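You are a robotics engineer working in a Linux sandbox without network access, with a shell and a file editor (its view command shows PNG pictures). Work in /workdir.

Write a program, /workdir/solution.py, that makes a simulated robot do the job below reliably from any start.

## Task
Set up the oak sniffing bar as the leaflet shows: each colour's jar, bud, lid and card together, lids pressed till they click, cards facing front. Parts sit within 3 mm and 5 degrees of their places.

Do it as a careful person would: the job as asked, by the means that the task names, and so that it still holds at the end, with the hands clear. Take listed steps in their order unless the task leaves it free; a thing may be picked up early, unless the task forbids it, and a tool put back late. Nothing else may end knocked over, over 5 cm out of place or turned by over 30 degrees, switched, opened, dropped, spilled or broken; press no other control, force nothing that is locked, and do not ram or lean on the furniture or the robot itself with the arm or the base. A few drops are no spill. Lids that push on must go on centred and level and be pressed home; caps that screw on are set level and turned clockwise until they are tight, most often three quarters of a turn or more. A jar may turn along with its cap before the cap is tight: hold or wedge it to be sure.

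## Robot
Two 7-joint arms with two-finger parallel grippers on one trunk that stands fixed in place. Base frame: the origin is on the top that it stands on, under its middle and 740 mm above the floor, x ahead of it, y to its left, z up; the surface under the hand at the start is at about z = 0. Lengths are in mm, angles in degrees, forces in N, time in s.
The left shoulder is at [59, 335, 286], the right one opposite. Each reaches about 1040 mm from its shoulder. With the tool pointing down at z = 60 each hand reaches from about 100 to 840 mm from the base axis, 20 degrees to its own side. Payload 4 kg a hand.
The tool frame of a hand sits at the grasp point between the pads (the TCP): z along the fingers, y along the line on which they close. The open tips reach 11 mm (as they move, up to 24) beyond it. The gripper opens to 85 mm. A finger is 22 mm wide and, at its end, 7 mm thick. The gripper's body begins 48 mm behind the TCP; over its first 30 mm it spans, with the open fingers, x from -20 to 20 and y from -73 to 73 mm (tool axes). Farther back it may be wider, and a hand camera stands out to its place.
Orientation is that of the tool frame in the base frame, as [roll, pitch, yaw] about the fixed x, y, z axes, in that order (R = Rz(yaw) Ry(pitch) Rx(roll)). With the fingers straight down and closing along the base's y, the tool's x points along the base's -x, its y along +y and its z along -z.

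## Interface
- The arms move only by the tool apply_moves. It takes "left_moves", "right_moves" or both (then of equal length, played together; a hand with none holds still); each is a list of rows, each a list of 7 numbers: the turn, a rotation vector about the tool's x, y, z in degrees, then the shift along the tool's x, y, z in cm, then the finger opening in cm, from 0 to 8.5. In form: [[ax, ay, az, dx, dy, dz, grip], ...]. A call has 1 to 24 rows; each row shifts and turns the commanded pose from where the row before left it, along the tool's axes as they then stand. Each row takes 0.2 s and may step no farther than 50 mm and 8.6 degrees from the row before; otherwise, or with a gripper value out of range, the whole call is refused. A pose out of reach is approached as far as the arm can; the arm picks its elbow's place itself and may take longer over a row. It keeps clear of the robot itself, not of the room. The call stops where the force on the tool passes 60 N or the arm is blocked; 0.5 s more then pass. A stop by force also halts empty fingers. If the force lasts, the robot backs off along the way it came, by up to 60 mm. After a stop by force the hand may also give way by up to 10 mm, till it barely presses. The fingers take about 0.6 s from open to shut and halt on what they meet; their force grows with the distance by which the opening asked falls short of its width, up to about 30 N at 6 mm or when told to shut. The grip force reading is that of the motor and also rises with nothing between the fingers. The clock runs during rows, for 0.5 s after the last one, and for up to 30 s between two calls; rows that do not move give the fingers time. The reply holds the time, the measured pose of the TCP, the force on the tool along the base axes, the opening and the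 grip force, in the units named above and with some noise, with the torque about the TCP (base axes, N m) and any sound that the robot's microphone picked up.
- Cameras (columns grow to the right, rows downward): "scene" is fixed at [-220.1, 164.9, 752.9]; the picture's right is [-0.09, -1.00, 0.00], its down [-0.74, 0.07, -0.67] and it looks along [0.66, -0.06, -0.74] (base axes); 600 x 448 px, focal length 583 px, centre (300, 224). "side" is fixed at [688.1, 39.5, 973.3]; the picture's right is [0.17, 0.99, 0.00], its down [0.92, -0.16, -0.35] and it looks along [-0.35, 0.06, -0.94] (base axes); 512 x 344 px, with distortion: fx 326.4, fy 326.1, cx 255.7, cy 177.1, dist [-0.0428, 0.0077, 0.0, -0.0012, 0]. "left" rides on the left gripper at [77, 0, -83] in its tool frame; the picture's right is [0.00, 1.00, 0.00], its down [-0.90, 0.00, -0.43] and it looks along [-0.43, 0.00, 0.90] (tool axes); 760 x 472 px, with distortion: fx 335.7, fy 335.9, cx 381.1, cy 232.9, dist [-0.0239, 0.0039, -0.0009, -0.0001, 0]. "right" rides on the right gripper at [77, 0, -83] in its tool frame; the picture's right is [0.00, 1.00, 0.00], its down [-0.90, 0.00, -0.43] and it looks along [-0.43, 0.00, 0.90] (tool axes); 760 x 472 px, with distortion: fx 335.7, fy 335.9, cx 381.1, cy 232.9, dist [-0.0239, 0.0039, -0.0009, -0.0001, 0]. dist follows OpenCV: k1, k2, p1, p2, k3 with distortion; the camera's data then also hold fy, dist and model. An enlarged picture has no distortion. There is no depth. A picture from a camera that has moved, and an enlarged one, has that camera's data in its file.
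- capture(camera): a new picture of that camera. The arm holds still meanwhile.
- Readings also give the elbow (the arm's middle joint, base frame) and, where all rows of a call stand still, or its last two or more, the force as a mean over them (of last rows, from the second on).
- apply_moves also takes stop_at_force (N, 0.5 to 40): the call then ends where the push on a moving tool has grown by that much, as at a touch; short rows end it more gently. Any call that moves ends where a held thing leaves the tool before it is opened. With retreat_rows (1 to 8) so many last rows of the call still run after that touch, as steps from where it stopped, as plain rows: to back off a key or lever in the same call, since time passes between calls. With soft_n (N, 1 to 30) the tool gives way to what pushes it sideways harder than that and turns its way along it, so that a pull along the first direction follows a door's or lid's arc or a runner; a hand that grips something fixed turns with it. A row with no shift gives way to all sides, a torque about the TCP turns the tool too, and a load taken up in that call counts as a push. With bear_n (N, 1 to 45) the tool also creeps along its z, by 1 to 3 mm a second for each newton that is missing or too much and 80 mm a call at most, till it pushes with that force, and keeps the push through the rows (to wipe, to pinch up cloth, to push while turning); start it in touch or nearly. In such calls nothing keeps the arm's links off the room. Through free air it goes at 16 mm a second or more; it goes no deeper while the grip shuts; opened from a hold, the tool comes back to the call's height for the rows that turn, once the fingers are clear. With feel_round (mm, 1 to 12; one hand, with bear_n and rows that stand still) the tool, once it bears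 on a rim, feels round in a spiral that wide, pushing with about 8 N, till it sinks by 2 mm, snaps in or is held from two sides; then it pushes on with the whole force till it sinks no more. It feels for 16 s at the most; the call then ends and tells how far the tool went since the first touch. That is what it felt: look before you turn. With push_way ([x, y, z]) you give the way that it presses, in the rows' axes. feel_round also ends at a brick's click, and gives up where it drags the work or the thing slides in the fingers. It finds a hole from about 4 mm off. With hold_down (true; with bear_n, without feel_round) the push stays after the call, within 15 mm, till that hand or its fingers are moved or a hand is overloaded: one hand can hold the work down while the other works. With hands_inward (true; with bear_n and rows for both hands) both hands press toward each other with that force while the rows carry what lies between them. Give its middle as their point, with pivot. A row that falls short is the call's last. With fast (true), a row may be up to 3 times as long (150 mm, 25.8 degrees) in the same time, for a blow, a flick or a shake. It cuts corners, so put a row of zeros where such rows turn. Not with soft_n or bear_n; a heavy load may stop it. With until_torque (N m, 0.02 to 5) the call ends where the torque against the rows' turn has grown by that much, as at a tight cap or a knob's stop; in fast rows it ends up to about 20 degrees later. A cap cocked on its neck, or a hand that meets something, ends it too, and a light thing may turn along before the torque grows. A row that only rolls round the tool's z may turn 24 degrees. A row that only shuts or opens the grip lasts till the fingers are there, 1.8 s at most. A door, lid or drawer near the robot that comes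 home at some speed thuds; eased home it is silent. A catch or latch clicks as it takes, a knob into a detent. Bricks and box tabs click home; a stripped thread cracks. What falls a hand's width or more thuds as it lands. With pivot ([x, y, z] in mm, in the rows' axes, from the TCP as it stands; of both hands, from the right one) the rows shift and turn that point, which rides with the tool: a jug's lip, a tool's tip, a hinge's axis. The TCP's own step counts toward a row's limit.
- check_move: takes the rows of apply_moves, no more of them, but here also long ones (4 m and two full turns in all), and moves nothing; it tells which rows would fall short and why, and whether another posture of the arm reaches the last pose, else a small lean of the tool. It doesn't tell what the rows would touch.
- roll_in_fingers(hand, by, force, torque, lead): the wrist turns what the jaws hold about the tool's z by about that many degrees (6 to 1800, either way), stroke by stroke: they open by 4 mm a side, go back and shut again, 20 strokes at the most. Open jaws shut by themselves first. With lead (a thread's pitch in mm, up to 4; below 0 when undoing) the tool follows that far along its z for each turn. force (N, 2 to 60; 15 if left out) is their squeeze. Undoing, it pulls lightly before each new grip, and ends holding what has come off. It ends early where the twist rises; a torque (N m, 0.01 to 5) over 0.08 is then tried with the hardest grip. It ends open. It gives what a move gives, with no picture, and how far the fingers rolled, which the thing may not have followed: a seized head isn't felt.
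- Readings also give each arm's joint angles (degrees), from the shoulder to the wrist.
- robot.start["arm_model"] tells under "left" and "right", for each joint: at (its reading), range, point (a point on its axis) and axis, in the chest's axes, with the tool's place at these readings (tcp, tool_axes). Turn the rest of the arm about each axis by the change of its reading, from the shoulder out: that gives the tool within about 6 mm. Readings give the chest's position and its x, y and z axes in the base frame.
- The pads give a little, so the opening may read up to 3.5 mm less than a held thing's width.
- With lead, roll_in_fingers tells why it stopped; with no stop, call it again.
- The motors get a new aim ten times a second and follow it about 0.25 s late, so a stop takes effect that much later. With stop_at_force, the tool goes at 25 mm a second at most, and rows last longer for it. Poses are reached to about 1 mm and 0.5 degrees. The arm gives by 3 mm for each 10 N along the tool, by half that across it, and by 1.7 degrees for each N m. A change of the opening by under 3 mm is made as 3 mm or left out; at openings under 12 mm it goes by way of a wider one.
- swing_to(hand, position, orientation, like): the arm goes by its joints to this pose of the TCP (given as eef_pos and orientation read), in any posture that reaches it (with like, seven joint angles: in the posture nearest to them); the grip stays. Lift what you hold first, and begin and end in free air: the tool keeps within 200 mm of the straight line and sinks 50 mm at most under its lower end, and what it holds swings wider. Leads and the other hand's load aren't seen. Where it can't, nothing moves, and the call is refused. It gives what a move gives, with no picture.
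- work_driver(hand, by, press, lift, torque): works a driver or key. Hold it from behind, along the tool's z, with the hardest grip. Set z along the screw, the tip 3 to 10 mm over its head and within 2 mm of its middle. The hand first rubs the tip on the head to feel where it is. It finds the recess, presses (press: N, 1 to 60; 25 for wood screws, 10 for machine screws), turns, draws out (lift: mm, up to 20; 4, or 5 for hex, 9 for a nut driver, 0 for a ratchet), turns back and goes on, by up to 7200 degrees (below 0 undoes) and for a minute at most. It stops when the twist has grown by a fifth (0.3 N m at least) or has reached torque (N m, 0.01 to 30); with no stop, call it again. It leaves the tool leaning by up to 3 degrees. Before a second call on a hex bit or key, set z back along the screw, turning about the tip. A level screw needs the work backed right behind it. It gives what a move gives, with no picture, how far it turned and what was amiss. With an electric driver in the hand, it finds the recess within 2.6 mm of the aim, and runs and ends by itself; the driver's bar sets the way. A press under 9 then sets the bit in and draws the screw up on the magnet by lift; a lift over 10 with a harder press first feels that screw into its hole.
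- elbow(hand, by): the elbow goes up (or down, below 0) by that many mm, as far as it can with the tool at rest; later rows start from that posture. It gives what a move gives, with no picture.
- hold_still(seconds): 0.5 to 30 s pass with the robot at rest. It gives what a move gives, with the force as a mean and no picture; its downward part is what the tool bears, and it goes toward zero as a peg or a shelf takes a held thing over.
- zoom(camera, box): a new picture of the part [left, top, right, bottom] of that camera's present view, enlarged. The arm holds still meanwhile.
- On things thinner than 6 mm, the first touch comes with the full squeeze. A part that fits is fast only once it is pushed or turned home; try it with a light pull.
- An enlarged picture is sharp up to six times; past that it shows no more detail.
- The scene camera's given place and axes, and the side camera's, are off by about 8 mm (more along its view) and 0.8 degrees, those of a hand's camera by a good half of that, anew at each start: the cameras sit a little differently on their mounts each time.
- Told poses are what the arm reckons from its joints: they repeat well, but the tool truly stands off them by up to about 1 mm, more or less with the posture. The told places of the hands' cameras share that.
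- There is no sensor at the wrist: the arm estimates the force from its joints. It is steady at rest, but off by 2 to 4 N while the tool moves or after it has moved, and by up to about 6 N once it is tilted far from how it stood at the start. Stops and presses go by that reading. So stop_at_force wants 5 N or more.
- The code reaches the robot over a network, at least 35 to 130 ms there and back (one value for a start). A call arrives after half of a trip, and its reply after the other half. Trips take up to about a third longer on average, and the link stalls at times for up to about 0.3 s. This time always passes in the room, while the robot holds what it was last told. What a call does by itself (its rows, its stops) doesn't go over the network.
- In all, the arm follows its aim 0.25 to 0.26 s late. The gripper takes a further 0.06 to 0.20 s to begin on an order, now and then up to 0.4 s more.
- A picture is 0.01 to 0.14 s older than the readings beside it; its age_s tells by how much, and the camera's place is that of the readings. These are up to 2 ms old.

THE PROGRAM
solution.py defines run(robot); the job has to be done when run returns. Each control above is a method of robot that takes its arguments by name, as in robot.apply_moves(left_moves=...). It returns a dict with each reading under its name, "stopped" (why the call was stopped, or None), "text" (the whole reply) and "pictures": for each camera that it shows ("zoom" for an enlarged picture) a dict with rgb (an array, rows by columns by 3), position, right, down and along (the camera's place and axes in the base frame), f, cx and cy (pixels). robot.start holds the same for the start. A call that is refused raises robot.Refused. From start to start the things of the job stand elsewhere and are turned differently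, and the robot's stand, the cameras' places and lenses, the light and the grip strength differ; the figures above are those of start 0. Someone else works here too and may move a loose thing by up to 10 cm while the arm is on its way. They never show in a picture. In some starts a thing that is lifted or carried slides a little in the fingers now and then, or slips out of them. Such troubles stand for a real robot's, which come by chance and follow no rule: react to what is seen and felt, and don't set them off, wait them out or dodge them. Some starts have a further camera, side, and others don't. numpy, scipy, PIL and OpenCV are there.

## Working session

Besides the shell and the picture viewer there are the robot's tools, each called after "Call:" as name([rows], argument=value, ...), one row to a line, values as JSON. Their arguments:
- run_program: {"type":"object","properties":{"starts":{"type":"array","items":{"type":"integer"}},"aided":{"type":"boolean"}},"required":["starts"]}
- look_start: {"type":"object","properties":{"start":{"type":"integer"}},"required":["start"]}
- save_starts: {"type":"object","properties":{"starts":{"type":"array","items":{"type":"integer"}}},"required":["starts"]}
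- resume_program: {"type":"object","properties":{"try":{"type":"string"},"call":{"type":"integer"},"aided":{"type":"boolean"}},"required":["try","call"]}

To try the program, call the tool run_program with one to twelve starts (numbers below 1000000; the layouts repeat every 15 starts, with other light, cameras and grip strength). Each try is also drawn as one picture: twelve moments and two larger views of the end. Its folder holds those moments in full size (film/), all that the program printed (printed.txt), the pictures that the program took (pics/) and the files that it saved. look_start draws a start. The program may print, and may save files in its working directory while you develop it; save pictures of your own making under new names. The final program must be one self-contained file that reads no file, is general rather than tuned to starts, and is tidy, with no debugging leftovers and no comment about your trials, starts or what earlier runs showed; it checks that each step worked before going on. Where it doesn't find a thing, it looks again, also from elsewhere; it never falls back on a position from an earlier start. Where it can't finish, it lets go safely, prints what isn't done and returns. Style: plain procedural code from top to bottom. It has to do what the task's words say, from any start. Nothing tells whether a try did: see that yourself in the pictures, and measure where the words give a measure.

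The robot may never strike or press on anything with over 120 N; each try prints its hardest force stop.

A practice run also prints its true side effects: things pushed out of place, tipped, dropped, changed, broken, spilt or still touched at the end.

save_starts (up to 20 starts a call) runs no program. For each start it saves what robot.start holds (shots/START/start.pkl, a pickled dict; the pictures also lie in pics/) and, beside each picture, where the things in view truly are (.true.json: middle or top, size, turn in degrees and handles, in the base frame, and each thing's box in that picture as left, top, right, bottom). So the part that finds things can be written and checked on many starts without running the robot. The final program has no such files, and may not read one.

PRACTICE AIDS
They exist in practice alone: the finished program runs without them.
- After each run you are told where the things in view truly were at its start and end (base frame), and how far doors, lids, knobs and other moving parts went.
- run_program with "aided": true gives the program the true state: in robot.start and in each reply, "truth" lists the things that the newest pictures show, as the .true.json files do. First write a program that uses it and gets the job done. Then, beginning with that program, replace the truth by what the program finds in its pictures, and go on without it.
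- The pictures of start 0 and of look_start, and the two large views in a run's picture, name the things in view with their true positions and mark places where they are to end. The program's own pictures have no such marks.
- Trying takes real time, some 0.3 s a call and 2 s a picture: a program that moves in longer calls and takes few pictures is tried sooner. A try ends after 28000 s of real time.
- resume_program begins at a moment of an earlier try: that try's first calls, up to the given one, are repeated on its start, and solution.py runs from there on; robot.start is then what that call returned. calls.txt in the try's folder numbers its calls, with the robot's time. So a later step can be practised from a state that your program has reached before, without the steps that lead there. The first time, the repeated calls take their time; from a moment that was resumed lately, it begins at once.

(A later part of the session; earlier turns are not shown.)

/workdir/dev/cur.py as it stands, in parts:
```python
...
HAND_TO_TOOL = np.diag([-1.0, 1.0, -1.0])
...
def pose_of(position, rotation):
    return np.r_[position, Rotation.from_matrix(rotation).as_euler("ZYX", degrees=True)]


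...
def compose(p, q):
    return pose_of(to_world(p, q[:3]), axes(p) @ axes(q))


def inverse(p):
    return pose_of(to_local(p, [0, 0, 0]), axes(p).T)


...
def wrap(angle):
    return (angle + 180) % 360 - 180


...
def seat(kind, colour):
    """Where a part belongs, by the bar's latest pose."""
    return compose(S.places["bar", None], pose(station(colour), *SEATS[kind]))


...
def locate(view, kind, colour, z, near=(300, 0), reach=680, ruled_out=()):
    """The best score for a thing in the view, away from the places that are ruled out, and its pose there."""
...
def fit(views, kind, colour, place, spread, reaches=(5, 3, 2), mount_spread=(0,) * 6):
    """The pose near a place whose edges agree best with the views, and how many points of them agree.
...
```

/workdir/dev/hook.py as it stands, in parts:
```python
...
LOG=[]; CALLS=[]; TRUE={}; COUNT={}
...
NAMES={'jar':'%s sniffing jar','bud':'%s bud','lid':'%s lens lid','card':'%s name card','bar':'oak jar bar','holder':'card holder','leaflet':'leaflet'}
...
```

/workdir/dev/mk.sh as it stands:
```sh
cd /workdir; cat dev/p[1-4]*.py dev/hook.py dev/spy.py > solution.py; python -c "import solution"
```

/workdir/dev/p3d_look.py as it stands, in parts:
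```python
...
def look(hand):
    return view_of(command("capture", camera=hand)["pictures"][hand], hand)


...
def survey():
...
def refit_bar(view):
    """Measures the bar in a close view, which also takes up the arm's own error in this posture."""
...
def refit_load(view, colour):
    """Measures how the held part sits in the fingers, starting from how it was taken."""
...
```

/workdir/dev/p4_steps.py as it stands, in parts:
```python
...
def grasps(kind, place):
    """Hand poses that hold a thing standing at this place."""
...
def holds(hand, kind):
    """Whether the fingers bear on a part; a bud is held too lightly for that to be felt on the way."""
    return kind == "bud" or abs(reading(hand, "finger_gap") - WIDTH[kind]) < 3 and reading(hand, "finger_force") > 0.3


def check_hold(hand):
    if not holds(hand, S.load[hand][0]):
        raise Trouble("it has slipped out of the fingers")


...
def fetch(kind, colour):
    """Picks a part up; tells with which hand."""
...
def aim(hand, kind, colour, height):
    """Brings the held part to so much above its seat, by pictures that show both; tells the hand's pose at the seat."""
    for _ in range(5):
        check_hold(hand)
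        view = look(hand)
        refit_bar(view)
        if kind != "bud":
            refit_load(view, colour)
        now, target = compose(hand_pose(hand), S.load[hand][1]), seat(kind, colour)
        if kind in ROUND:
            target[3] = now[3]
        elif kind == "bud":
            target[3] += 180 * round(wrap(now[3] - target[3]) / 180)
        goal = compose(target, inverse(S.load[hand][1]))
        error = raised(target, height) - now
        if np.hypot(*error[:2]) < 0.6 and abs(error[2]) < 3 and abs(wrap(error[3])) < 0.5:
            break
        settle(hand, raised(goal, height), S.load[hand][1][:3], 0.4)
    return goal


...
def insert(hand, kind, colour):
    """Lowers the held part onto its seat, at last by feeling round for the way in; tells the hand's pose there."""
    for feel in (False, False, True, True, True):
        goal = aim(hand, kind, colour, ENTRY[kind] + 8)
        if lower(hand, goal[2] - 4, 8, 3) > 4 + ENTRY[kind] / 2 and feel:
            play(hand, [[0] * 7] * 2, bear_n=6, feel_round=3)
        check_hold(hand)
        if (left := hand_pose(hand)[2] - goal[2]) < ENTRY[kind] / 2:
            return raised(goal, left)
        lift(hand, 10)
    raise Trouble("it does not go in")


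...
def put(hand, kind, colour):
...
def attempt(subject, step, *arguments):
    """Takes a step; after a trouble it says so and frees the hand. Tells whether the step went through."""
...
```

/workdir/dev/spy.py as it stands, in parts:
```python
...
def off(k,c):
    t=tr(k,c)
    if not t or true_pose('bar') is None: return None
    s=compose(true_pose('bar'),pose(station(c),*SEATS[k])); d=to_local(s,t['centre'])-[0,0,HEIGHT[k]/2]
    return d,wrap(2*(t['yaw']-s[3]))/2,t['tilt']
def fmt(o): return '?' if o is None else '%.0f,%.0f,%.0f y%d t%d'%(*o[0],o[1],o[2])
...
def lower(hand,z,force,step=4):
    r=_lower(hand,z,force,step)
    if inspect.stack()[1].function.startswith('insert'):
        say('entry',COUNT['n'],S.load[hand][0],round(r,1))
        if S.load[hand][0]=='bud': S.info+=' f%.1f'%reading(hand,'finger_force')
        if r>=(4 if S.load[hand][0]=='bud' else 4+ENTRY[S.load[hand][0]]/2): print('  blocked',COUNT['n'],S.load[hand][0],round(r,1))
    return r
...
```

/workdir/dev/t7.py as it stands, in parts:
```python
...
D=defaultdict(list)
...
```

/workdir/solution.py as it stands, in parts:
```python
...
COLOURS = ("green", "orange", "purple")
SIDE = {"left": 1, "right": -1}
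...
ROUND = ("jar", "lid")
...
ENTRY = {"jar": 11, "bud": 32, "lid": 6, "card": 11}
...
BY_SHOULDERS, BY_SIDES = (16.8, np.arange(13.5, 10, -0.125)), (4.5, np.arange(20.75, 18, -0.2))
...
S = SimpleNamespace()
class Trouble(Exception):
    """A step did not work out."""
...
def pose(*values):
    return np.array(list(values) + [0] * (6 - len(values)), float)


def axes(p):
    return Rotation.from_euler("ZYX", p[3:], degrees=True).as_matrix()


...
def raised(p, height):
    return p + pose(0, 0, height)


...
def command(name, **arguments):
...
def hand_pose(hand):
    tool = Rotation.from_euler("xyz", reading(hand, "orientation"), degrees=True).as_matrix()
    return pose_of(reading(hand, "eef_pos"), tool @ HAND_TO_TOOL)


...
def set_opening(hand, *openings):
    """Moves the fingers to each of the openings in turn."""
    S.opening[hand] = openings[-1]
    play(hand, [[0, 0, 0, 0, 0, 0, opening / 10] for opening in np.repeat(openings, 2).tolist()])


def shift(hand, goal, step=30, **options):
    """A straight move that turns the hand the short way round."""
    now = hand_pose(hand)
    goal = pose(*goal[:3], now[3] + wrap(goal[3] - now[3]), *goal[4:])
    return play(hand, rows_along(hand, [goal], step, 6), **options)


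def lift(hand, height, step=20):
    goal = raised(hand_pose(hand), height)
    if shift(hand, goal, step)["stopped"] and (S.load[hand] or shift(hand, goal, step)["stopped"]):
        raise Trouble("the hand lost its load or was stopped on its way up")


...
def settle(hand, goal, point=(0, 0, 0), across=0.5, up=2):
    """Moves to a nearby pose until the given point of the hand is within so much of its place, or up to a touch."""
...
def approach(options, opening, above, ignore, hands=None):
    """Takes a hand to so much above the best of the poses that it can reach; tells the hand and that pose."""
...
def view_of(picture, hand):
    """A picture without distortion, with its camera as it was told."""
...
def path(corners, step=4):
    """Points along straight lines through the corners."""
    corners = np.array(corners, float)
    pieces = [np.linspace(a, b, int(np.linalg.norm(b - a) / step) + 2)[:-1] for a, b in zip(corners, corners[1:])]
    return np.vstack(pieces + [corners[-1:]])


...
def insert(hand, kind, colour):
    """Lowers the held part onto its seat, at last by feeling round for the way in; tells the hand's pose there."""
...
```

View /workdir/dev/v159b.png

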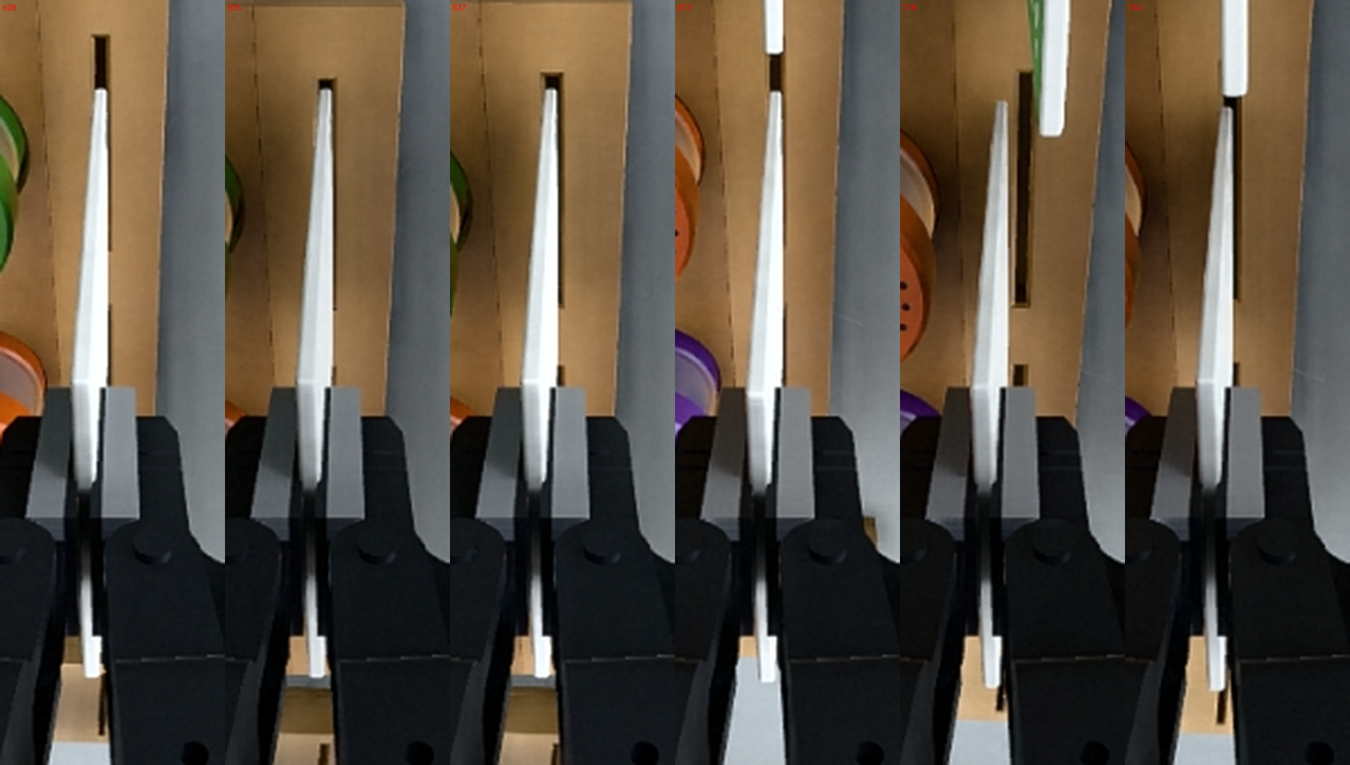

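```bash
cd /workdir && ls runs/120_start159/pics | grep png | head -36 | tr '\n' ' '; cat > dev/t159.py <<'E'
import sys, json, glob, os, numpy as np
from PIL import Image
sys.path.insert(0,'.')
import solution as s
from solution import *
np.set_printoptions(precision=2,suppress=True,linewidth=150)
S.mount={'left':pose(),'right':pose()}; S.places={}; S.done=set()
run='120_start159'
def load(n):
    d=json.load(open(f'runs/{run}/pics/{n}.json')); d['rgb']=np.array(Image.open(f'runs/{run}/pics/{n}.png').convert('RGB'))
    return view_of(d,n.split('_')[1])
names=sorted(os.path.basename(p)[:-4] for p in glob.glob(f'runs/{run}/pics/0??_left.png'))
for n in names: print(n,load(n).told[:3])
E
python3 dev/t159.py
```

```text
000_left.png 000_right.png 000_scene.png 000_side.png 011_right.png 016_right.png 023_left.png 029_left.png 033_left.png 038_left.png 041_left.png 045_left.png 049_left.png 052_left.png 056_left.png 060_left.png 068_right.png 073_right.png 076_right.png 080_right.png 083_right.png 087_right.png 090_right.png 094_right.png 098_right.png 1000_left.png 1004_left.png 1009_right.png 1014_right.png 1019_right.png 1022_right.png 1026_right.png 102_right.png 1032_left.png 1036_left.png 1041_right.png 000_left [359.7 144.2 347.7]
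023_left [335.6 157.1 512.5]
029_left [373.  170.9 513.1]
033_left [ 281.2 -106.   402.8]
038_left [407.1 -14.6 402.1]
041_left [319.1  72.  253. ]
045_left [331.3 -61.1 252.1]
049_left [209.4  -4.  252.5]
052_left [ 325.8 -131.4  252. ]
056_left [ 448.5 -185.4  253.8]
060_left [431.5 -52.7 252.5]
```

```bash
cd /workdir && cat >> dev/t159.py <<'E'
views=[load(n+'_left') for n in '033 038 041 045 049 052 056 060'.split()]
bar = max((locate(view, "bar", None, 0) for view in views[:2]), key=lambda found: found[0])[1]
for some in (views[:2], views):
    bar, agreeing = fit(some, "bar", None, bar, (10, 10, 0, 3, 0, 0), (20, 14, 10, 6, 4), (5, 5, 8, 0.5, 0.5, 0.5))
print(bar,agreeing,S.mount['left']); S.places['bar',None]=bar
t=np.arctan2(.43,.90); t=np.radians(25.45)
camtool=pose_of(HAND_TO_TOOL@[77,0,-83],HAND_TO_TOOL@np.array([[0,1,0],[-np.cos(t),0,-np.sin(t)],[-np.sin(t),0,np.cos(t)]]).T)
for n in '629 635 637 673 676 678 684 690 699 705 709 712 715 719 725 731 738 742 744'.split():
    c='green' if int(n)<650 else 'orange'
    v=load(n+'_left'); now=compose(v.told,inverse(camtool)); refit_bar(v)
    g=min(grasps('card',seat('card',c)),key=lambda g:np.abs(wrap(g[3:]-now[3:])).sum())
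    first=compose(inverse(g),seat('card',c)); p0=compose(now,first)
    p,a=fit([v],'card',c,p0,(2, 0.5, 1.5, 0.5, 0.5, 0.5), (16, 8, 4, 3, 2))
    print(n,compose(inverse(p0),p),a,' vs slot',compose(inverse(seat('card',c)),p), 'bar',compose(inverse(bar),S.places['bar',None])[:4])
E
python3 dev/t159.py | tail -20
```

```text
[359.42 -46.13   0.   -47.7    0.     0.  ] 2267 [ 4.53  2.77 -7.46 -0.13 -0.22 -0.2 ]
629 [ 1.77  0.23 -0.98 -0.03 -0.59  0.02] 97  vs slot [ 0.75  0.83 52.46 -0.28 -0.52  0.21] bar [ 0.09  0.15  0.19 -0.01]
635 [ 1.84  0.24 -0.93  0.04 -0.72  0.  ] 106  vs slot [-0.82  0.6  18.99  0.29  0.16 -0.03] bar [ 0.14  0.06  0.11 -0.  ]
637 [ 1.83  0.27 -0.93  0.05 -0.73  0.02] 104  vs slot [-0.01 -0.19 18.77 -0.22  0.16 -0.03] bar [0.07 0.2  0.18 0.03]
673 [ 2.26  0.37 -0.6   0.16 -0.2   0.04] 100  vs slot [ 0.6   1.36 54.13  0.11 -0.34 -0.09] bar [ 0.22  0.08  0.09 -0.02]
676 [-1.2   0.7   0.92 -0.02  0.68  0.21] 89  vs slot [-3.07  0.26 20.54 -0.1   0.97  0.46] bar [ 0.    0.04  0.27 -0.01]
678 [-1.54  0.43  1.06 -0.05  0.76  0.06] 77  vs slot [-0.74 -0.56 19.33 -0.14  0.13 -0.58] bar [ 0.13 -0.11  0.23 -0.01]
684 [-1.34  0.46  1.    0.03  0.7   0.06] 88  vs slot [ 0.53  0.37 18.01  0.44  0.09  0.1 ] bar [ 0.12  0.27 -0.1  -0.03]
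690 [-1.2   0.96  0.91  0.04  0.65  0.34] 92  vs slot [-0.2  -0.63 18.92 -0.06  0.38 -0.01] bar [ 0.46 -0.04  0.01 -0.01]
699 [-1.83  0.64  1.21 -0.04  0.8   0.16] 95  vs slot [-0.28 -0.72 21.73 -0.31  0.2  -0.17] bar [ 0.18  0.13 -0.02 -0.02]
705 [-1.17  0.39  0.93  0.01  0.65  0.03] 84  vs slot [ 0.63  0.09 18.85  0.2  -0.24 -0.03] bar [ 0.09  0.29 -0.01 -0.03]
709 [-1.48  0.55  1.05  0.03  0.75  0.11] 91  vs slot [-0.68  0.75 19.51  0.21  0.21  0.42] bar [ 0.12 -0.05 -0.06 -0.02]
712 [-1.33  0.79  1.04  0.02  0.69  0.24] 93  vs slot [ 0.19 -0.49 19.03  0.16  0.13 -0.11] bar [ 0.24  0.07 -0.14 -0.06]
715 [-1.47  0.82  1.03 -0.02  0.73  0.26] 89  vs slot [-0.06 -0.43 21.47 -0.01  0.06  0.04] bar [ 0.17  0.12  0.07 -0.02]
719 [ 4.84  0.47 -0.03  0.13 -1.88  0.14] 101  vs slot [ 5.14 -5.36 16.21  1.04 -2.34 -0.32] bar [ 0.19  0.21 -0.   -0.02]
725 [-2.5   0.96  2.94 -0.08  0.01  0.27] 94  vs slot [-6.75  0.08 22.41 -0.23  1.72  0.26] bar [ 0.24  0.07 -0.04 -0.03]
731 [-3.22  0.77  3.27 -0.07  0.18  0.13] 83  vs slot [-1.37  0.96 19.57  0.15  0.21  0.22] bar [ 0.12  0.18 -0.05 -0.03]
738 [-3.02  0.79  3.2  -0.12  0.14  0.16] 93  vs slot [-0.26  0.11 19.6  -0.21  0.08  0.12] bar [ 0.14  0.18 -0.12 -0.04]
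742 [-2.63  1.03  3.8  -0.17 -0.59  0.28] 90  vs slot [-1.1  -4.   19.16  0.65 -0.79 -0.31] bar [ 0.09 -0.11  0.12 -0.01]
744 [-2.79  1.    3.92 -0.15 -0.55  0.25] 96  vs slot [-0.11  0.01 19.28  0.13  0.33  0.08] bar [ 0.26  0.23 -0.05 -0.02]
```

```bash
cd /workdir && cat dev/hook.py dev/spy.py; cat dev/judge.py; cat dev/e120.txt; python3 dev/judge.py dev/e120.txt; python3 dev/judge.py dev/e113.txt | tail -14
```

```text
import pickle, time, inspect
np.set_printoptions(suppress=True,precision=2,linewidth=200)
LOG=[]; CALLS=[]; TRUE={}; COUNT={}
_command=command
def command(name,**a):
    r=_command(name,**a); COUNT[name]=COUNT.get(name,0)+1; COUNT['n']=COUNT.get('n',0)+1
    for t in r.get('truth') or []: TRUE[t['name']]=t
    if name in('capture','zoom'):
        p=dict(r['pictures'][a['camera'] if name=='capture' else 'zoom']); h=a['camera']
        p.update(cam=h,tag=getattr(S,'tag',''),zoom=name=='zoom',truth=dict(TRUE),n=COUNT['n'],mount=getattr(S,'mount',{}).get(h),places=dict(S.places),done=set(S.done))
        if h in SIDE: p.update(hand=hand_pose(h),gap=reading(h,'finger_gap'),load=S.load[h])
        p['jpg']=cv2.imencode('.jpg',p.pop('rgb'),[cv2.IMWRITE_JPEG_QUALITY,97,cv2.IMWRITE_JPEG_SAMPLING_FACTOR,cv2.IMWRITE_JPEG_SAMPLING_FACTOR_444])[1]
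        LOG.append(p)
    h=getattr(S,'active','right'); R=S.readings
    CALLS.append('%d %s %s %s gap %.1f/%.1f ask %.1f F%s q%s %s %s %s'%(COUNT['n'],'<'.join(f.function for f in inspect.stack(0)[2:6]),h[0],hand_pose(h).round(1),reading(h,'finger_gap'),reading(h,'finger_force'),S.opening[h],reading(h,'ft_force'),[int(q) for q in reading(h,'joint angles')],(r.get('stopped') or '')[:60],r.get('heard') or '',r['text'][:150].replace('\n',' ') if name=='check_move' else ''))
    if name=='check_move': S.why=r['text']
    elif r.get('stopped') and ('stop_at_force' not in a or 'left the' in r['stopped']) and (any(S.load.values()) or 'left the' not in r['stopped']): print('  !! stopped',COUNT['n'],r['stopped'][:70])
    if r.get('heard') not in(None,'snap'): print('  heard',COUNT['n'],r['heard'])
    return r
NAMES={'jar':'%s sniffing jar','bud':'%s bud','lid':'%s lens lid','card':'%s name card','bar':'oak jar bar','holder':'card holder','leaflet':'leaflet'}
def true_pose(kind,colour=None,T=None):
    n=NAMES[kind]; t=(T or TRUE).get(n%colour if colour else n)
    return None if t is None else pose(*t['centre'][:2],t['foot_top_z'][0],t['yaw'])
def save_log(): pickle.dump(LOG,open('log.pkl','wb')); open('trace.txt','w').write('\n'.join(CALLS))


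import inspect
OUT=[]
def say(*a): OUT.append(' '.join(str(x) for x in a))
def note(*a): print('TROUBLE',COUNT['n'],*a); say('TROUBLE',COUNT['n'],*a)
def tr(k,c): return TRUE.get(NAMES[k]%c if c else NAMES[k])
def off(k,c):
    t=tr(k,c)
    if not t or true_pose('bar') is None: return None
    s=compose(true_pose('bar'),pose(station(c),*SEATS[k])); d=to_local(s,t['centre'])-[0,0,HEIGHT[k]/2]
    return d,wrap(2*(t['yaw']-s[3]))/2,t['tilt']
def fmt(o): return '?' if o is None else '%.0f,%.0f,%.0f y%d t%d'%(*o[0],o[1],o[2])
LAST={}
def watch():
    for n,t in TRUE.items():
        o=LAST.get(n)
        if o and (np.linalg.norm(np.subtract(o['centre'],t['centre']))>3.5 or abs(wrap(o['yaw']-t['yaw']))>6) and n!=getattr(S,'cur','') and ('name card' not in n or np.linalg.norm(np.subtract(o['centre'],t['centre']))>11):
            print('  MOVED',COUNT['n'],n,'by %.0f'%np.linalg.norm(np.subtract(o['centre'],t['centre'])),'z%d t%d'%(t['centre'][2],t['tilt']))
        LAST[n]=t
_look=look
def look(hand):
    S.tag=inspect.stack()[1].function; v=_look(hand); watch(); return v
_survey=survey
def survey():
    _survey()
    for (k,c),p in S.places.items():
        t=true_pose(k,c)
        if t is not None and (np.linalg.norm((p-t)[:2])>9 or k in('bar','card') and abs(wrap(p[3]-t[3]))>5): say('  survey',k,c,(p-t)[:4].round(0))
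    say('survey pictures',COUNT['capture'])
_unwind=unwind
def unwind(hand):
    if inspect.stack()[1].function!='survey': say('  unwind',COUNT['n'],inspect.stack()[2].function,hand)
    _unwind(hand)
_kh=keeps_hold
def keeps_hold(hand,force):
    f=reading(hand,'finger_force'); r=_kh(hand,force); S.info='a%.1f f%.1f p%d f%.1f'%(S.opening[hand],f,hand_pose(hand)[4],reading(hand,'finger_force')); say('grip',COUNT['n'],S.info); return r
_fetch=fetch
def fetch(k,c):
    S.info=''; S.cur=''; h=_fetch(k,c); S.cur=NAMES[{'lying':'jar','flat':'card'}.get(k,k)]%c; say('fetched',k,c,h,COUNT['n']); return h
_lower=lower
def lower(hand,z,force,step=4):
    r=_lower(hand,z,force,step)
    if inspect.stack()[1].function.startswith('insert'):
        say('entry',COUNT['n'],S.load[hand][0],round(r,1))
        if S.load[hand][0]=='bud': S.info+=' f%.1f'%reading(hand,'finger_force')
        if r>=(4 if S.load[hand][0]=='bud' else 4+ENTRY[S.load[hand][0]]/2): print('  blocked',COUNT['n'],S.load[hand][0],round(r,1))
    return r
_sits=sits
def sits(v,k,c):
    r=None
    try:
        r=_sits(v,k,c); return r
    finally:
        o=off(k,c)
        if not r or o and abs(o[0]).max()>2.3: print(k,c[0],fmt(o),COUNT['n'],'' if r else 'REDO')
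_holds_bud=holds_bud
def holds_bud(v,c):
    r=_holds_bud(v,c); o=off('bud',c); far=o and np.abs(o[0]).max()>25
    if r or not far or inspect.stack()[1].function=='set_up': (say if r else print)('bud',c[0],fmt(o),S.info,'' if r else 'NOT SEEN')
    return r
_lij=look_into_jar
def look_into_jar(c):
    r,l=_lij(c); LOG[-2]['tag']='top '+c; o=off('bud',c)
    S.line=getattr(S,'line','')+' [%.1f y%d L%d|%s]'%(np.hypot(*r[:2]),r[3],l*100,'%.1f y%d'%(np.hypot(*o[0][:2]),round(o[1]))+(' t%d'%o[2] if o[2] else '') if o else '?'); return r,l
_cb=arrange_bud
def arrange_bud(c):
    S.line=''; S.cur=NAMES['bud']%c; n=COUNT['n']
    try: _cb(c)
    finally: print('C',n,c[0],S.line,(' REV' if abs(wrap(tr('bud',c)['yaw']-true_pose('bar')[3]))>90 else '') if tr('bud',c) else '')
_su=top_offset
CARDS=[]
def top_offset(v,c):
    r=_su(v,c); o=off('card',c)
    say('card',c,COUNT['n'],'%.1f'%r,fmt(o))
    CARDS.append(c[0]+'%.0f '%r if abs(r)<4.6 else c[0])
    if o and abs(r)<4.6 and o[2]>2: print('  CARD?',OUT[-1])
    return r
_fh=free_hand
def free_hand(): print('   at',COUNT['n']); _fh()
_run=run
def run(robot):
    for t in robot.start.get('truth',[]): TRUE[t['name']]=t
    try: _run(robot)
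    finally:
        save_log(); open('said.txt','w').write('\n'.join(OUT)); print(''.join(CARDS)); print(COUNT['n'],S.readings['clock'])
_ff=find_fallen
def find_fallen(kind,c):
    S.sc=''; r=_ff(kind,c); t=tr(kind,c)
    print('  fallen',COUNT['n'],S.sc,r and r[0],S.places[r].round(0).astype(int).tolist() if r else '',t and (np.array(t['centre']).astype(int).tolist(),t['tilt'])); return r
_sh=shows_holes
def shows_holes(v,p):
    r=_sh(v,p); say('holes',COUNT['n'],r); return r
_rf=refine
def refine(views,kind,*a):
    r=_rf(views,kind,*a)
    if len(views)>1: S.sc+='%s%d '%(kind[:2],100*r[0])
    return r
_to=take_over
def take_over(giver,kind,*a):
    n=COUNT['n']; r=_to(giver,kind,*a); print('  take_over',n,COUNT['n'],giver,kind,r); return r
import sys,numpy as np
# line: start bar(x y yaw) then per colour: jar(x y) bud(x y yaw) card(x y yaw); lids share the jar's x, y
for line in open(sys.argv[1]):
    v=list(map(float,line.split())); s=int(v[0]); bx,by,a=v[1:4]; c,n=np.cos(np.radians(a)),np.sin(np.radians(a)); out=[]; worst=[0,0]
    for i in range(3):
        w=v[4+8*i:12+8*i]; t=''
        for k,x,y,yaw,y0 in(('j',w[0],w[1],a,-8),('b',*w[2:5],-8),('c',*w[5:8],42)):
            dx,dy=c*(x-bx)+n*(y-by)-(i-1)*96,-n*(x-bx)+c*(y-by)-y0; d=np.hypot(dx,dy); r=(yaw-a+90)%180-90 if k=='b' else (yaw-a+180)%360-180
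            worst=[max(worst[0],d),max(worst[1],abs(r))]; t+=' %s%.1f'%(k,d)+('/%d'%r if k!='j' else '')+('!' if d>2.6 or abs(r)>4 else '')
        out.append(t)
    print(s,'|'.join(out),' worst %.1f mm %d deg'%tuple(worst))
150 427 78 -153 510 128 508 128 -153 532 81 -153 424 84 422 85 -152 447 39 -153 338 41 337 43 -152 361 -5 -153
151 340 -18 -20 246 6 247 6 -18 264 55 -20 337 -26 337 -26 -20 356 23 -20 429 -57 429 -58 -19 446 -9 -20
152 354 -40 -24 263 -8 263 -9 -24 285 38 -24 351 -47 351 -48 -25 372 -1 -24 439 -87 439 -87 -24 458 -42 -24
153 302 -53 -64 253 30 252 29 -63 298 51 -64 295 -56 293 -57 -63 341 -34 -64 338 -143 338 -144 -64 384 -120 -64
154 343 -86 -39 263 -33 263 -34 -38 295 8 -39 338 -92 339 -92 -39 369 -53 -39 414 -152 414 -152 -39 445 -113 -39
155 322 -47 -56 262 27 262 27 -55 304 57 -56 315 -51 314 -52 -58 358 -23 -56 370 -130 370 -130 -57 412 -102 -56
156 342 -66 -50 274 3 273 2 -50 313 35 -50 336 -71 334 -72 -50 375 -39 -50 398 -145 397 -144 -50 437 -112 -50
157 442 55 -76 411 146 409 146 -80 461 159 -76 435 53 433 53 -77 484 66 -76 458 -41 457 -41 -78 508 -28 -76
158 292 -77 -37 211 -26 211 -28 -37 242 15 -37 288 -83 287 -83 -36 318 -42 -37 364 -141 365 -141 -37 395 -100 -37
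160 359 -45 -31 272 -3 273 -4 -32 298 41 -31 355 -52 355 -52 -31 381 -8 -31 437 -101 436 -101 -32 464 -57 -31
161 350 -74 -51 284 -3 284 -4 -50 323 28 -52 343 -78 342 -78 -51 384 -46 -51 404 -153 404 -155 -51 443 -121 -51
150  j1.3 b1.2/0 c3.2/0!| j1.3 b1.4/1 c1.8/0| j0.6 b1.7/1 c2.0/0  worst 3.2 mm 1 deg
151  j1.7 b1.3/2 c0.7/0| j0.5 b0.5/0 c2.2/0| j2.0 b1.6/1 c2.8/0!  worst 2.8 mm 2 deg
152  j0.3 b0.7/0 c1.7/0| j0.4 b0.7/-1 c1.1/0| j0.8 b0.8/0 c1.5/0  worst 1.7 mm 1 deg
153  j0.4 b1.1/1 c0.8/0| j0.5 b1.9/1 c1.4/0| j1.1 b1.6/0 c2.3/0  worst 2.3 mm 1 deg
154  j1.3 b2.2/1 c1.0/0| j0.2 b1.1/0 c0.6/0| j1.6 b1.6/0 c1.2/0  worst 2.2 mm 1 deg
155  j1.2 b1.2/1 c1.3/0| j0.6 b1.5/-2 c1.3/0| j1.4 b1.4/-1 c1.9/0  worst 1.9 mm 2 deg
156  j0.6 b1.2/0 c0.7/0| j0.2 b2.1/0 c0.8/0| j0.5 b0.9/0 c1.2/0  worst 2.1 mm 0 deg
157  j0.2 b2.0/-4 c1.6/0| j0.8 b1.2/-1 c1.5/0| j1.1 b1.0/-2 c2.0/0  worst 2.0 mm 4 deg
158  j0.6 b2.4/0 c1.6/0| j0.9 b0.4/1 c1.6/0| j0.2 b1.2/0 c1.6/0  worst 2.4 mm 1 deg
160  j0.8 b1.6/-1 c0.7/0| j0.2 b0.2/0 c1.1/0| j0.3 b1.2/-1 c1.8/0  worst 1.8 mm 1 deg
161  j1.6 b0.8/1 c1.2/-1| j1.3 b2.1/0 c2.1/0| j0.7 b1.4/0 c1.2/0  worst 2.1 mm 1 deg
138  j1.9 b2.8/3! c0.5/0| j0.9 b1.7/1 c1.4/0| j2.1 b1.2/1 c3.3/0!  worst 3.3 mm 3 deg
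139  j0.9 b1.4/0 c0.2/0| j1.1 b2.0/0 c1.5/0| j0.8 b0.6/-2 c2.0/0  worst 2.0 mm 2 deg
140  j1.3 b0.3/0 c0.9/0| j0.6 b0.6/-2 c1.3/0| j2.2 b0.1/-1 c1.9/0  worst 2.2 mm 2 deg
141  j1.2 b2.2/0 c0.7/0| j1.1 b1.1/0 c1.3/0| j0.7 b0.7/0 c1.5/0  worst 2.2 mm 0 deg
142  j0.8 b1.0/1 c1.5/0| j1.2 b1.2/0 c1.5/0| j1.1 b1.0/0 c1.4/0  worst 1.5 mm 1 deg
143  j0.8 b1.6/1 c0.8/0| j0.6 b0.6/1 c1.8/0| j0.8 b2.0/0 c1.6/0  worst 2.0 mm 1 deg
144  j0.2 b2.0/-1 c1.9/0| j1.4 b1.7/0 c1.2/0| j1.0 b0.8/1 c1.4/0  worst 2.0 mm 1 deg
145  j0.7 b0.7/1 c0.9/1| j0.2 b2.3/1 c1.1/0| j0.9 b0.7/1 c2.5/0  worst 2.5 mm 1 deg
146  j0.8 b0.8/-2 c2.0/0| j1.1 b0.8/-1 c1.5/0| j1.4 b1.3/1 c1.2/-1  worst 2.0 mm 2 deg
147  j1.1 b1.7/-1 c1.9/0| j0.8 b0.9/0 c1.7/0| j0.9 b1.3/-1 c1.7/0  worst 1.9 mm 1 deg
149  j1.1 b1.6/-1 c0.6/0| j0.1 b1.0/2 c0.6/0| j0.2 b1.4/-1 c1.1/0  worst 1.6 mm 2 deg
```

```bash
cd /workdir && ls runs | sed 's/_start.*//' | uniq -c | tail -14 | tr '\n' ' '; echo; for r in 108 109 110 111 114 115 116 117 118 119; do echo -n "$r: "; cat runs/${r}_start*/said.txt 2>/dev/null | grep '^card' | awk '{printf "%s(%s%s) ", $4,$5,$7}' | cut -c1-900; echo; done; df -h /workdir | tail -1
```

```text
      4 107       6 108       4 109       1 110       8 111      12 112      12 113       1 114       2 115       4 116       4 117       4 118       5 119      12 120 
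108: 
109: 
110: 
111: 2.8(0,1,0t1) -8.2(1,-4,-1t5) -8.8(1,-4,-1t5) 2.8(1,2,0t1) 3.5(0,2,0t2) 3.2(0,1,0t1) 3.0(1,2,0t1) 8.8(-0,5,-1t5) 2.5(0,2,0t1) 2.5(-0,1,0t1) 2.2(-1,1,0t1) 2.5(0,2,0t1) 2.5(-0,1,0t1survey) 2.5(1,2,0t1) 3.5(1,2,0t2) 8.5(1,4,-0t5) 8.5(1,4,-0t5) 8.8(-0,5,-0t5) 2.5(0,1,0t1) 2.5(1,2,0t1) 4.2(0,3,0t2survey) 2.8(-1,0,0t1) 2.2(-1,1,0t1) 2.0(-0,2,0t1) 2.5(-1,0,0t1) 2.2(-1,1,0t1) 2.8(-1,0,0t1) 2.5(0,1,0t1) 3.0(-0,2,0t1) 2.8(-1,0,0t1) 2.5(0,1,0t1survey) 9.0(-0,5,-1t5) 3.8(-0,2,0t2) 3.0(-0,1,0t1) 8.8(-1,4,-1t5) 8.8(-1,4,-1t5) 8.8(-1,4,-1t5) 2.8(-1,1,0t1) 3.8(-0,2,0t2) 2.8(-0,1,0t1survey) 2.8(-0,0,0t1) 2.8(0,1,0t1) 2.2(0,2,0t1) 2.8(-0,0,0t1) 2.5(0,1,0t1survey) 9.0(1,4,-1t5) 3.5(0,1,0t1) -8.5(-0,-5,-1t5) 2.8(-0,1,0t1) 8.8(0,4,-1t5) 8.8(0,4,-1t5) 3.0(0,2,0t1) 3.5(0,1,0t2) 3.0(-0,1,0t1) 

114: 
115: 
116: 
117: 
118: 9.0(0,4,-1t5) 8.8(0,4,-1t5) 8.8(0,4,-1t5) -8.5(1,-4,-1t5) 8.8(0,4,-1t5) 9.0(0,4,-1t5) -8.8(1,-4,-1t5) 8.8(0,4,-1t5) -8.8(-0,-3,-1t5) 8.8(-0,5,-1t5) 8.8(0,4,-1t5) 8.8(0,4,-1t5) 8.8(0,4,-1t5) 8.8(0,4,-1t5) 8.8(0,4,-1t5) -8.5(1,-4,-1t5survey) 3.0(-0,1,0t1) 3.0(-0,1,0t1) 

119: 
/dev/vda        252G  9.4G   72G  12% /
```

```bash
cd /workdir && python3 - <<'E'
import re
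def sub(f,a,b):
    t=open(f).read(); assert t.count(a)==1,(f,a,t.count(a)); open(f,'w').write(t.replace(a,b))
sub('dev/p4_steps.py','''    """Brings the held part to so much above its seat, by pictures that show both; tells the hand's pose at the seat."""
    for _ in range(5):
        check_hold(hand)
        view = look(hand)
        refit_bar(view)
        if kind != "bud":
''','''    """Brings the held part to so much above its seat, by pictures that show both; tells the hand's pose at the seat.

    A card is measured beforehand, out of line with the other cards, whose edges would run into its own.
    """
    if kind == "card":
        shift(hand, hand_pose(hand) + pose(*axes(seat(kind, colour)) @ (0, -10, 0)))
        refit_load(look(hand), colour)
    for _ in range(5):
        check_hold(hand)
        view = look(hand)
        refit_bar(view)
        if kind in ROUND:
''')
sub('dev/p4_steps.py','''    for feel in (False, False, True, True, True):
        goal = aim(hand, kind, colour, ENTRY[kind] + 8)
        if lower(hand, goal[2] - 4, 8, 3) > 4 + ENTRY[kind] / 2 and feel:
''','''    for along in (0, 0, 1.5, -1.5, 3, -3, 0):
        goal = aim(hand, kind, colour, ENTRY[kind] + 8)
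        if along and kind == "card":
            goal[:3] += axes(seat(kind, colour)) @ (along, 0, 0)
            settle(hand, raised(goal, ENTRY[kind] + 5), S.load[hand][1][:3], 0.4)
        if lower(hand, goal[2] - 4, 8, 3) > 4 + ENTRY[kind] / 2 and along and kind in ROUND:
''')
sub('dev/p4_steps.py','< 4.6:','< 3.9:')
sub('dev/p3d_look.py','(2, 0.5, 1.5, 0.5, 0.5, 0.5), (16, 8, 4, 3, 2)','(3, 0.5, 3, 0.5, 1.2, 0.5), (20, 14, 8, 4, 3, 2)')
E
sed -i 's/abs(r)<4.6/abs(r)<3.9/g' dev/spy.py
cat > dev/x24.py <<'E'
def _run(robot):
    S.robot, S.readings, S.active, S.clicks, S.bud_grip = robot, robot.start, "right", 0, BY_SHOULDERS
    S.opening, S.load, S.mount = dict.fromkeys(SIDE, 85), dict.fromkeys(SIDE), dict.fromkeys(SIDE, pose())
    S.places, S.portraits, S.searches, S.awkward = {}, {}, Counter(), []
    S.lifted, S.done, S.checked = set(), set(), set()
    rng=np.random.default_rng(int(abs(robot.start['pictures']['scene']['position'][0])*100))
    survey(); D=[]
    def report(h,c,n,d):
        rec=[p for p in LOG if p['n']>n and p['load']]
        g=compose(inverse(S.first_grasp),rec[-1]['load'][1])
        command('capture',camera=h); LOG.pop()
        D.append((rec[0],S.first_grasp,d,c))
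        print(c[0],h[0],'want',inverse(d)[[0,2,4]].round(1),'got',g[[0,2,4]].round(1),fmt(off('card',c)))
    def first(c):
        h=fetch('card',c); n=COUNT['n']; put(h,'card',c); del S.places['card',c]; S.done.add(('card',c)); report(h,c,n,pose())
    def again(c):
        S.cur=NAMES['card']%c
        h, grip = approach(grasps("card", seat("card", c)), 30, 45, [("card", c)])
        slot=seat("card", c); grasp = compose(inverse(grip), slot)
        d=compose(pose(rng.uniform(-4,4),0,95+rng.uniform(-1,7),0,rng.uniform(-3,3)),pose(0,0,-95))
        grip=compose(compose(slot,d),inverse(grasp))
        settle(h, raised(grip, 35)); settle(h,grip,up=.5); set_opening(h,0)
        if not holds(h,'card'): raise Trouble('lost')
        d=compose(inverse(slot),compose(hand_pose(h),grasp))
        S.origin=hand_pose(h); S.first_grasp=grasp; S.load[h]='card',grasp; S.done.remove(('card',c)); lift(h,56)
        n=COUNT['n']; put(h,'card',c); del S.places['card',c]; S.done.add(('card',c)); report(h,c,n,d)
    for c in COLOURS: attempt(c,first,c)
    for c in COLOURS*2:
        if ('card',c) in S.done: attempt(c,again,c)
    pickle.dump(D,open('cards.pkl','wb')); LOG.clear()
E
sh dev/mk.sh && cat dev/x24.py >> solution.py && python3 -c "import solution"
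```

```text
(no output)
```

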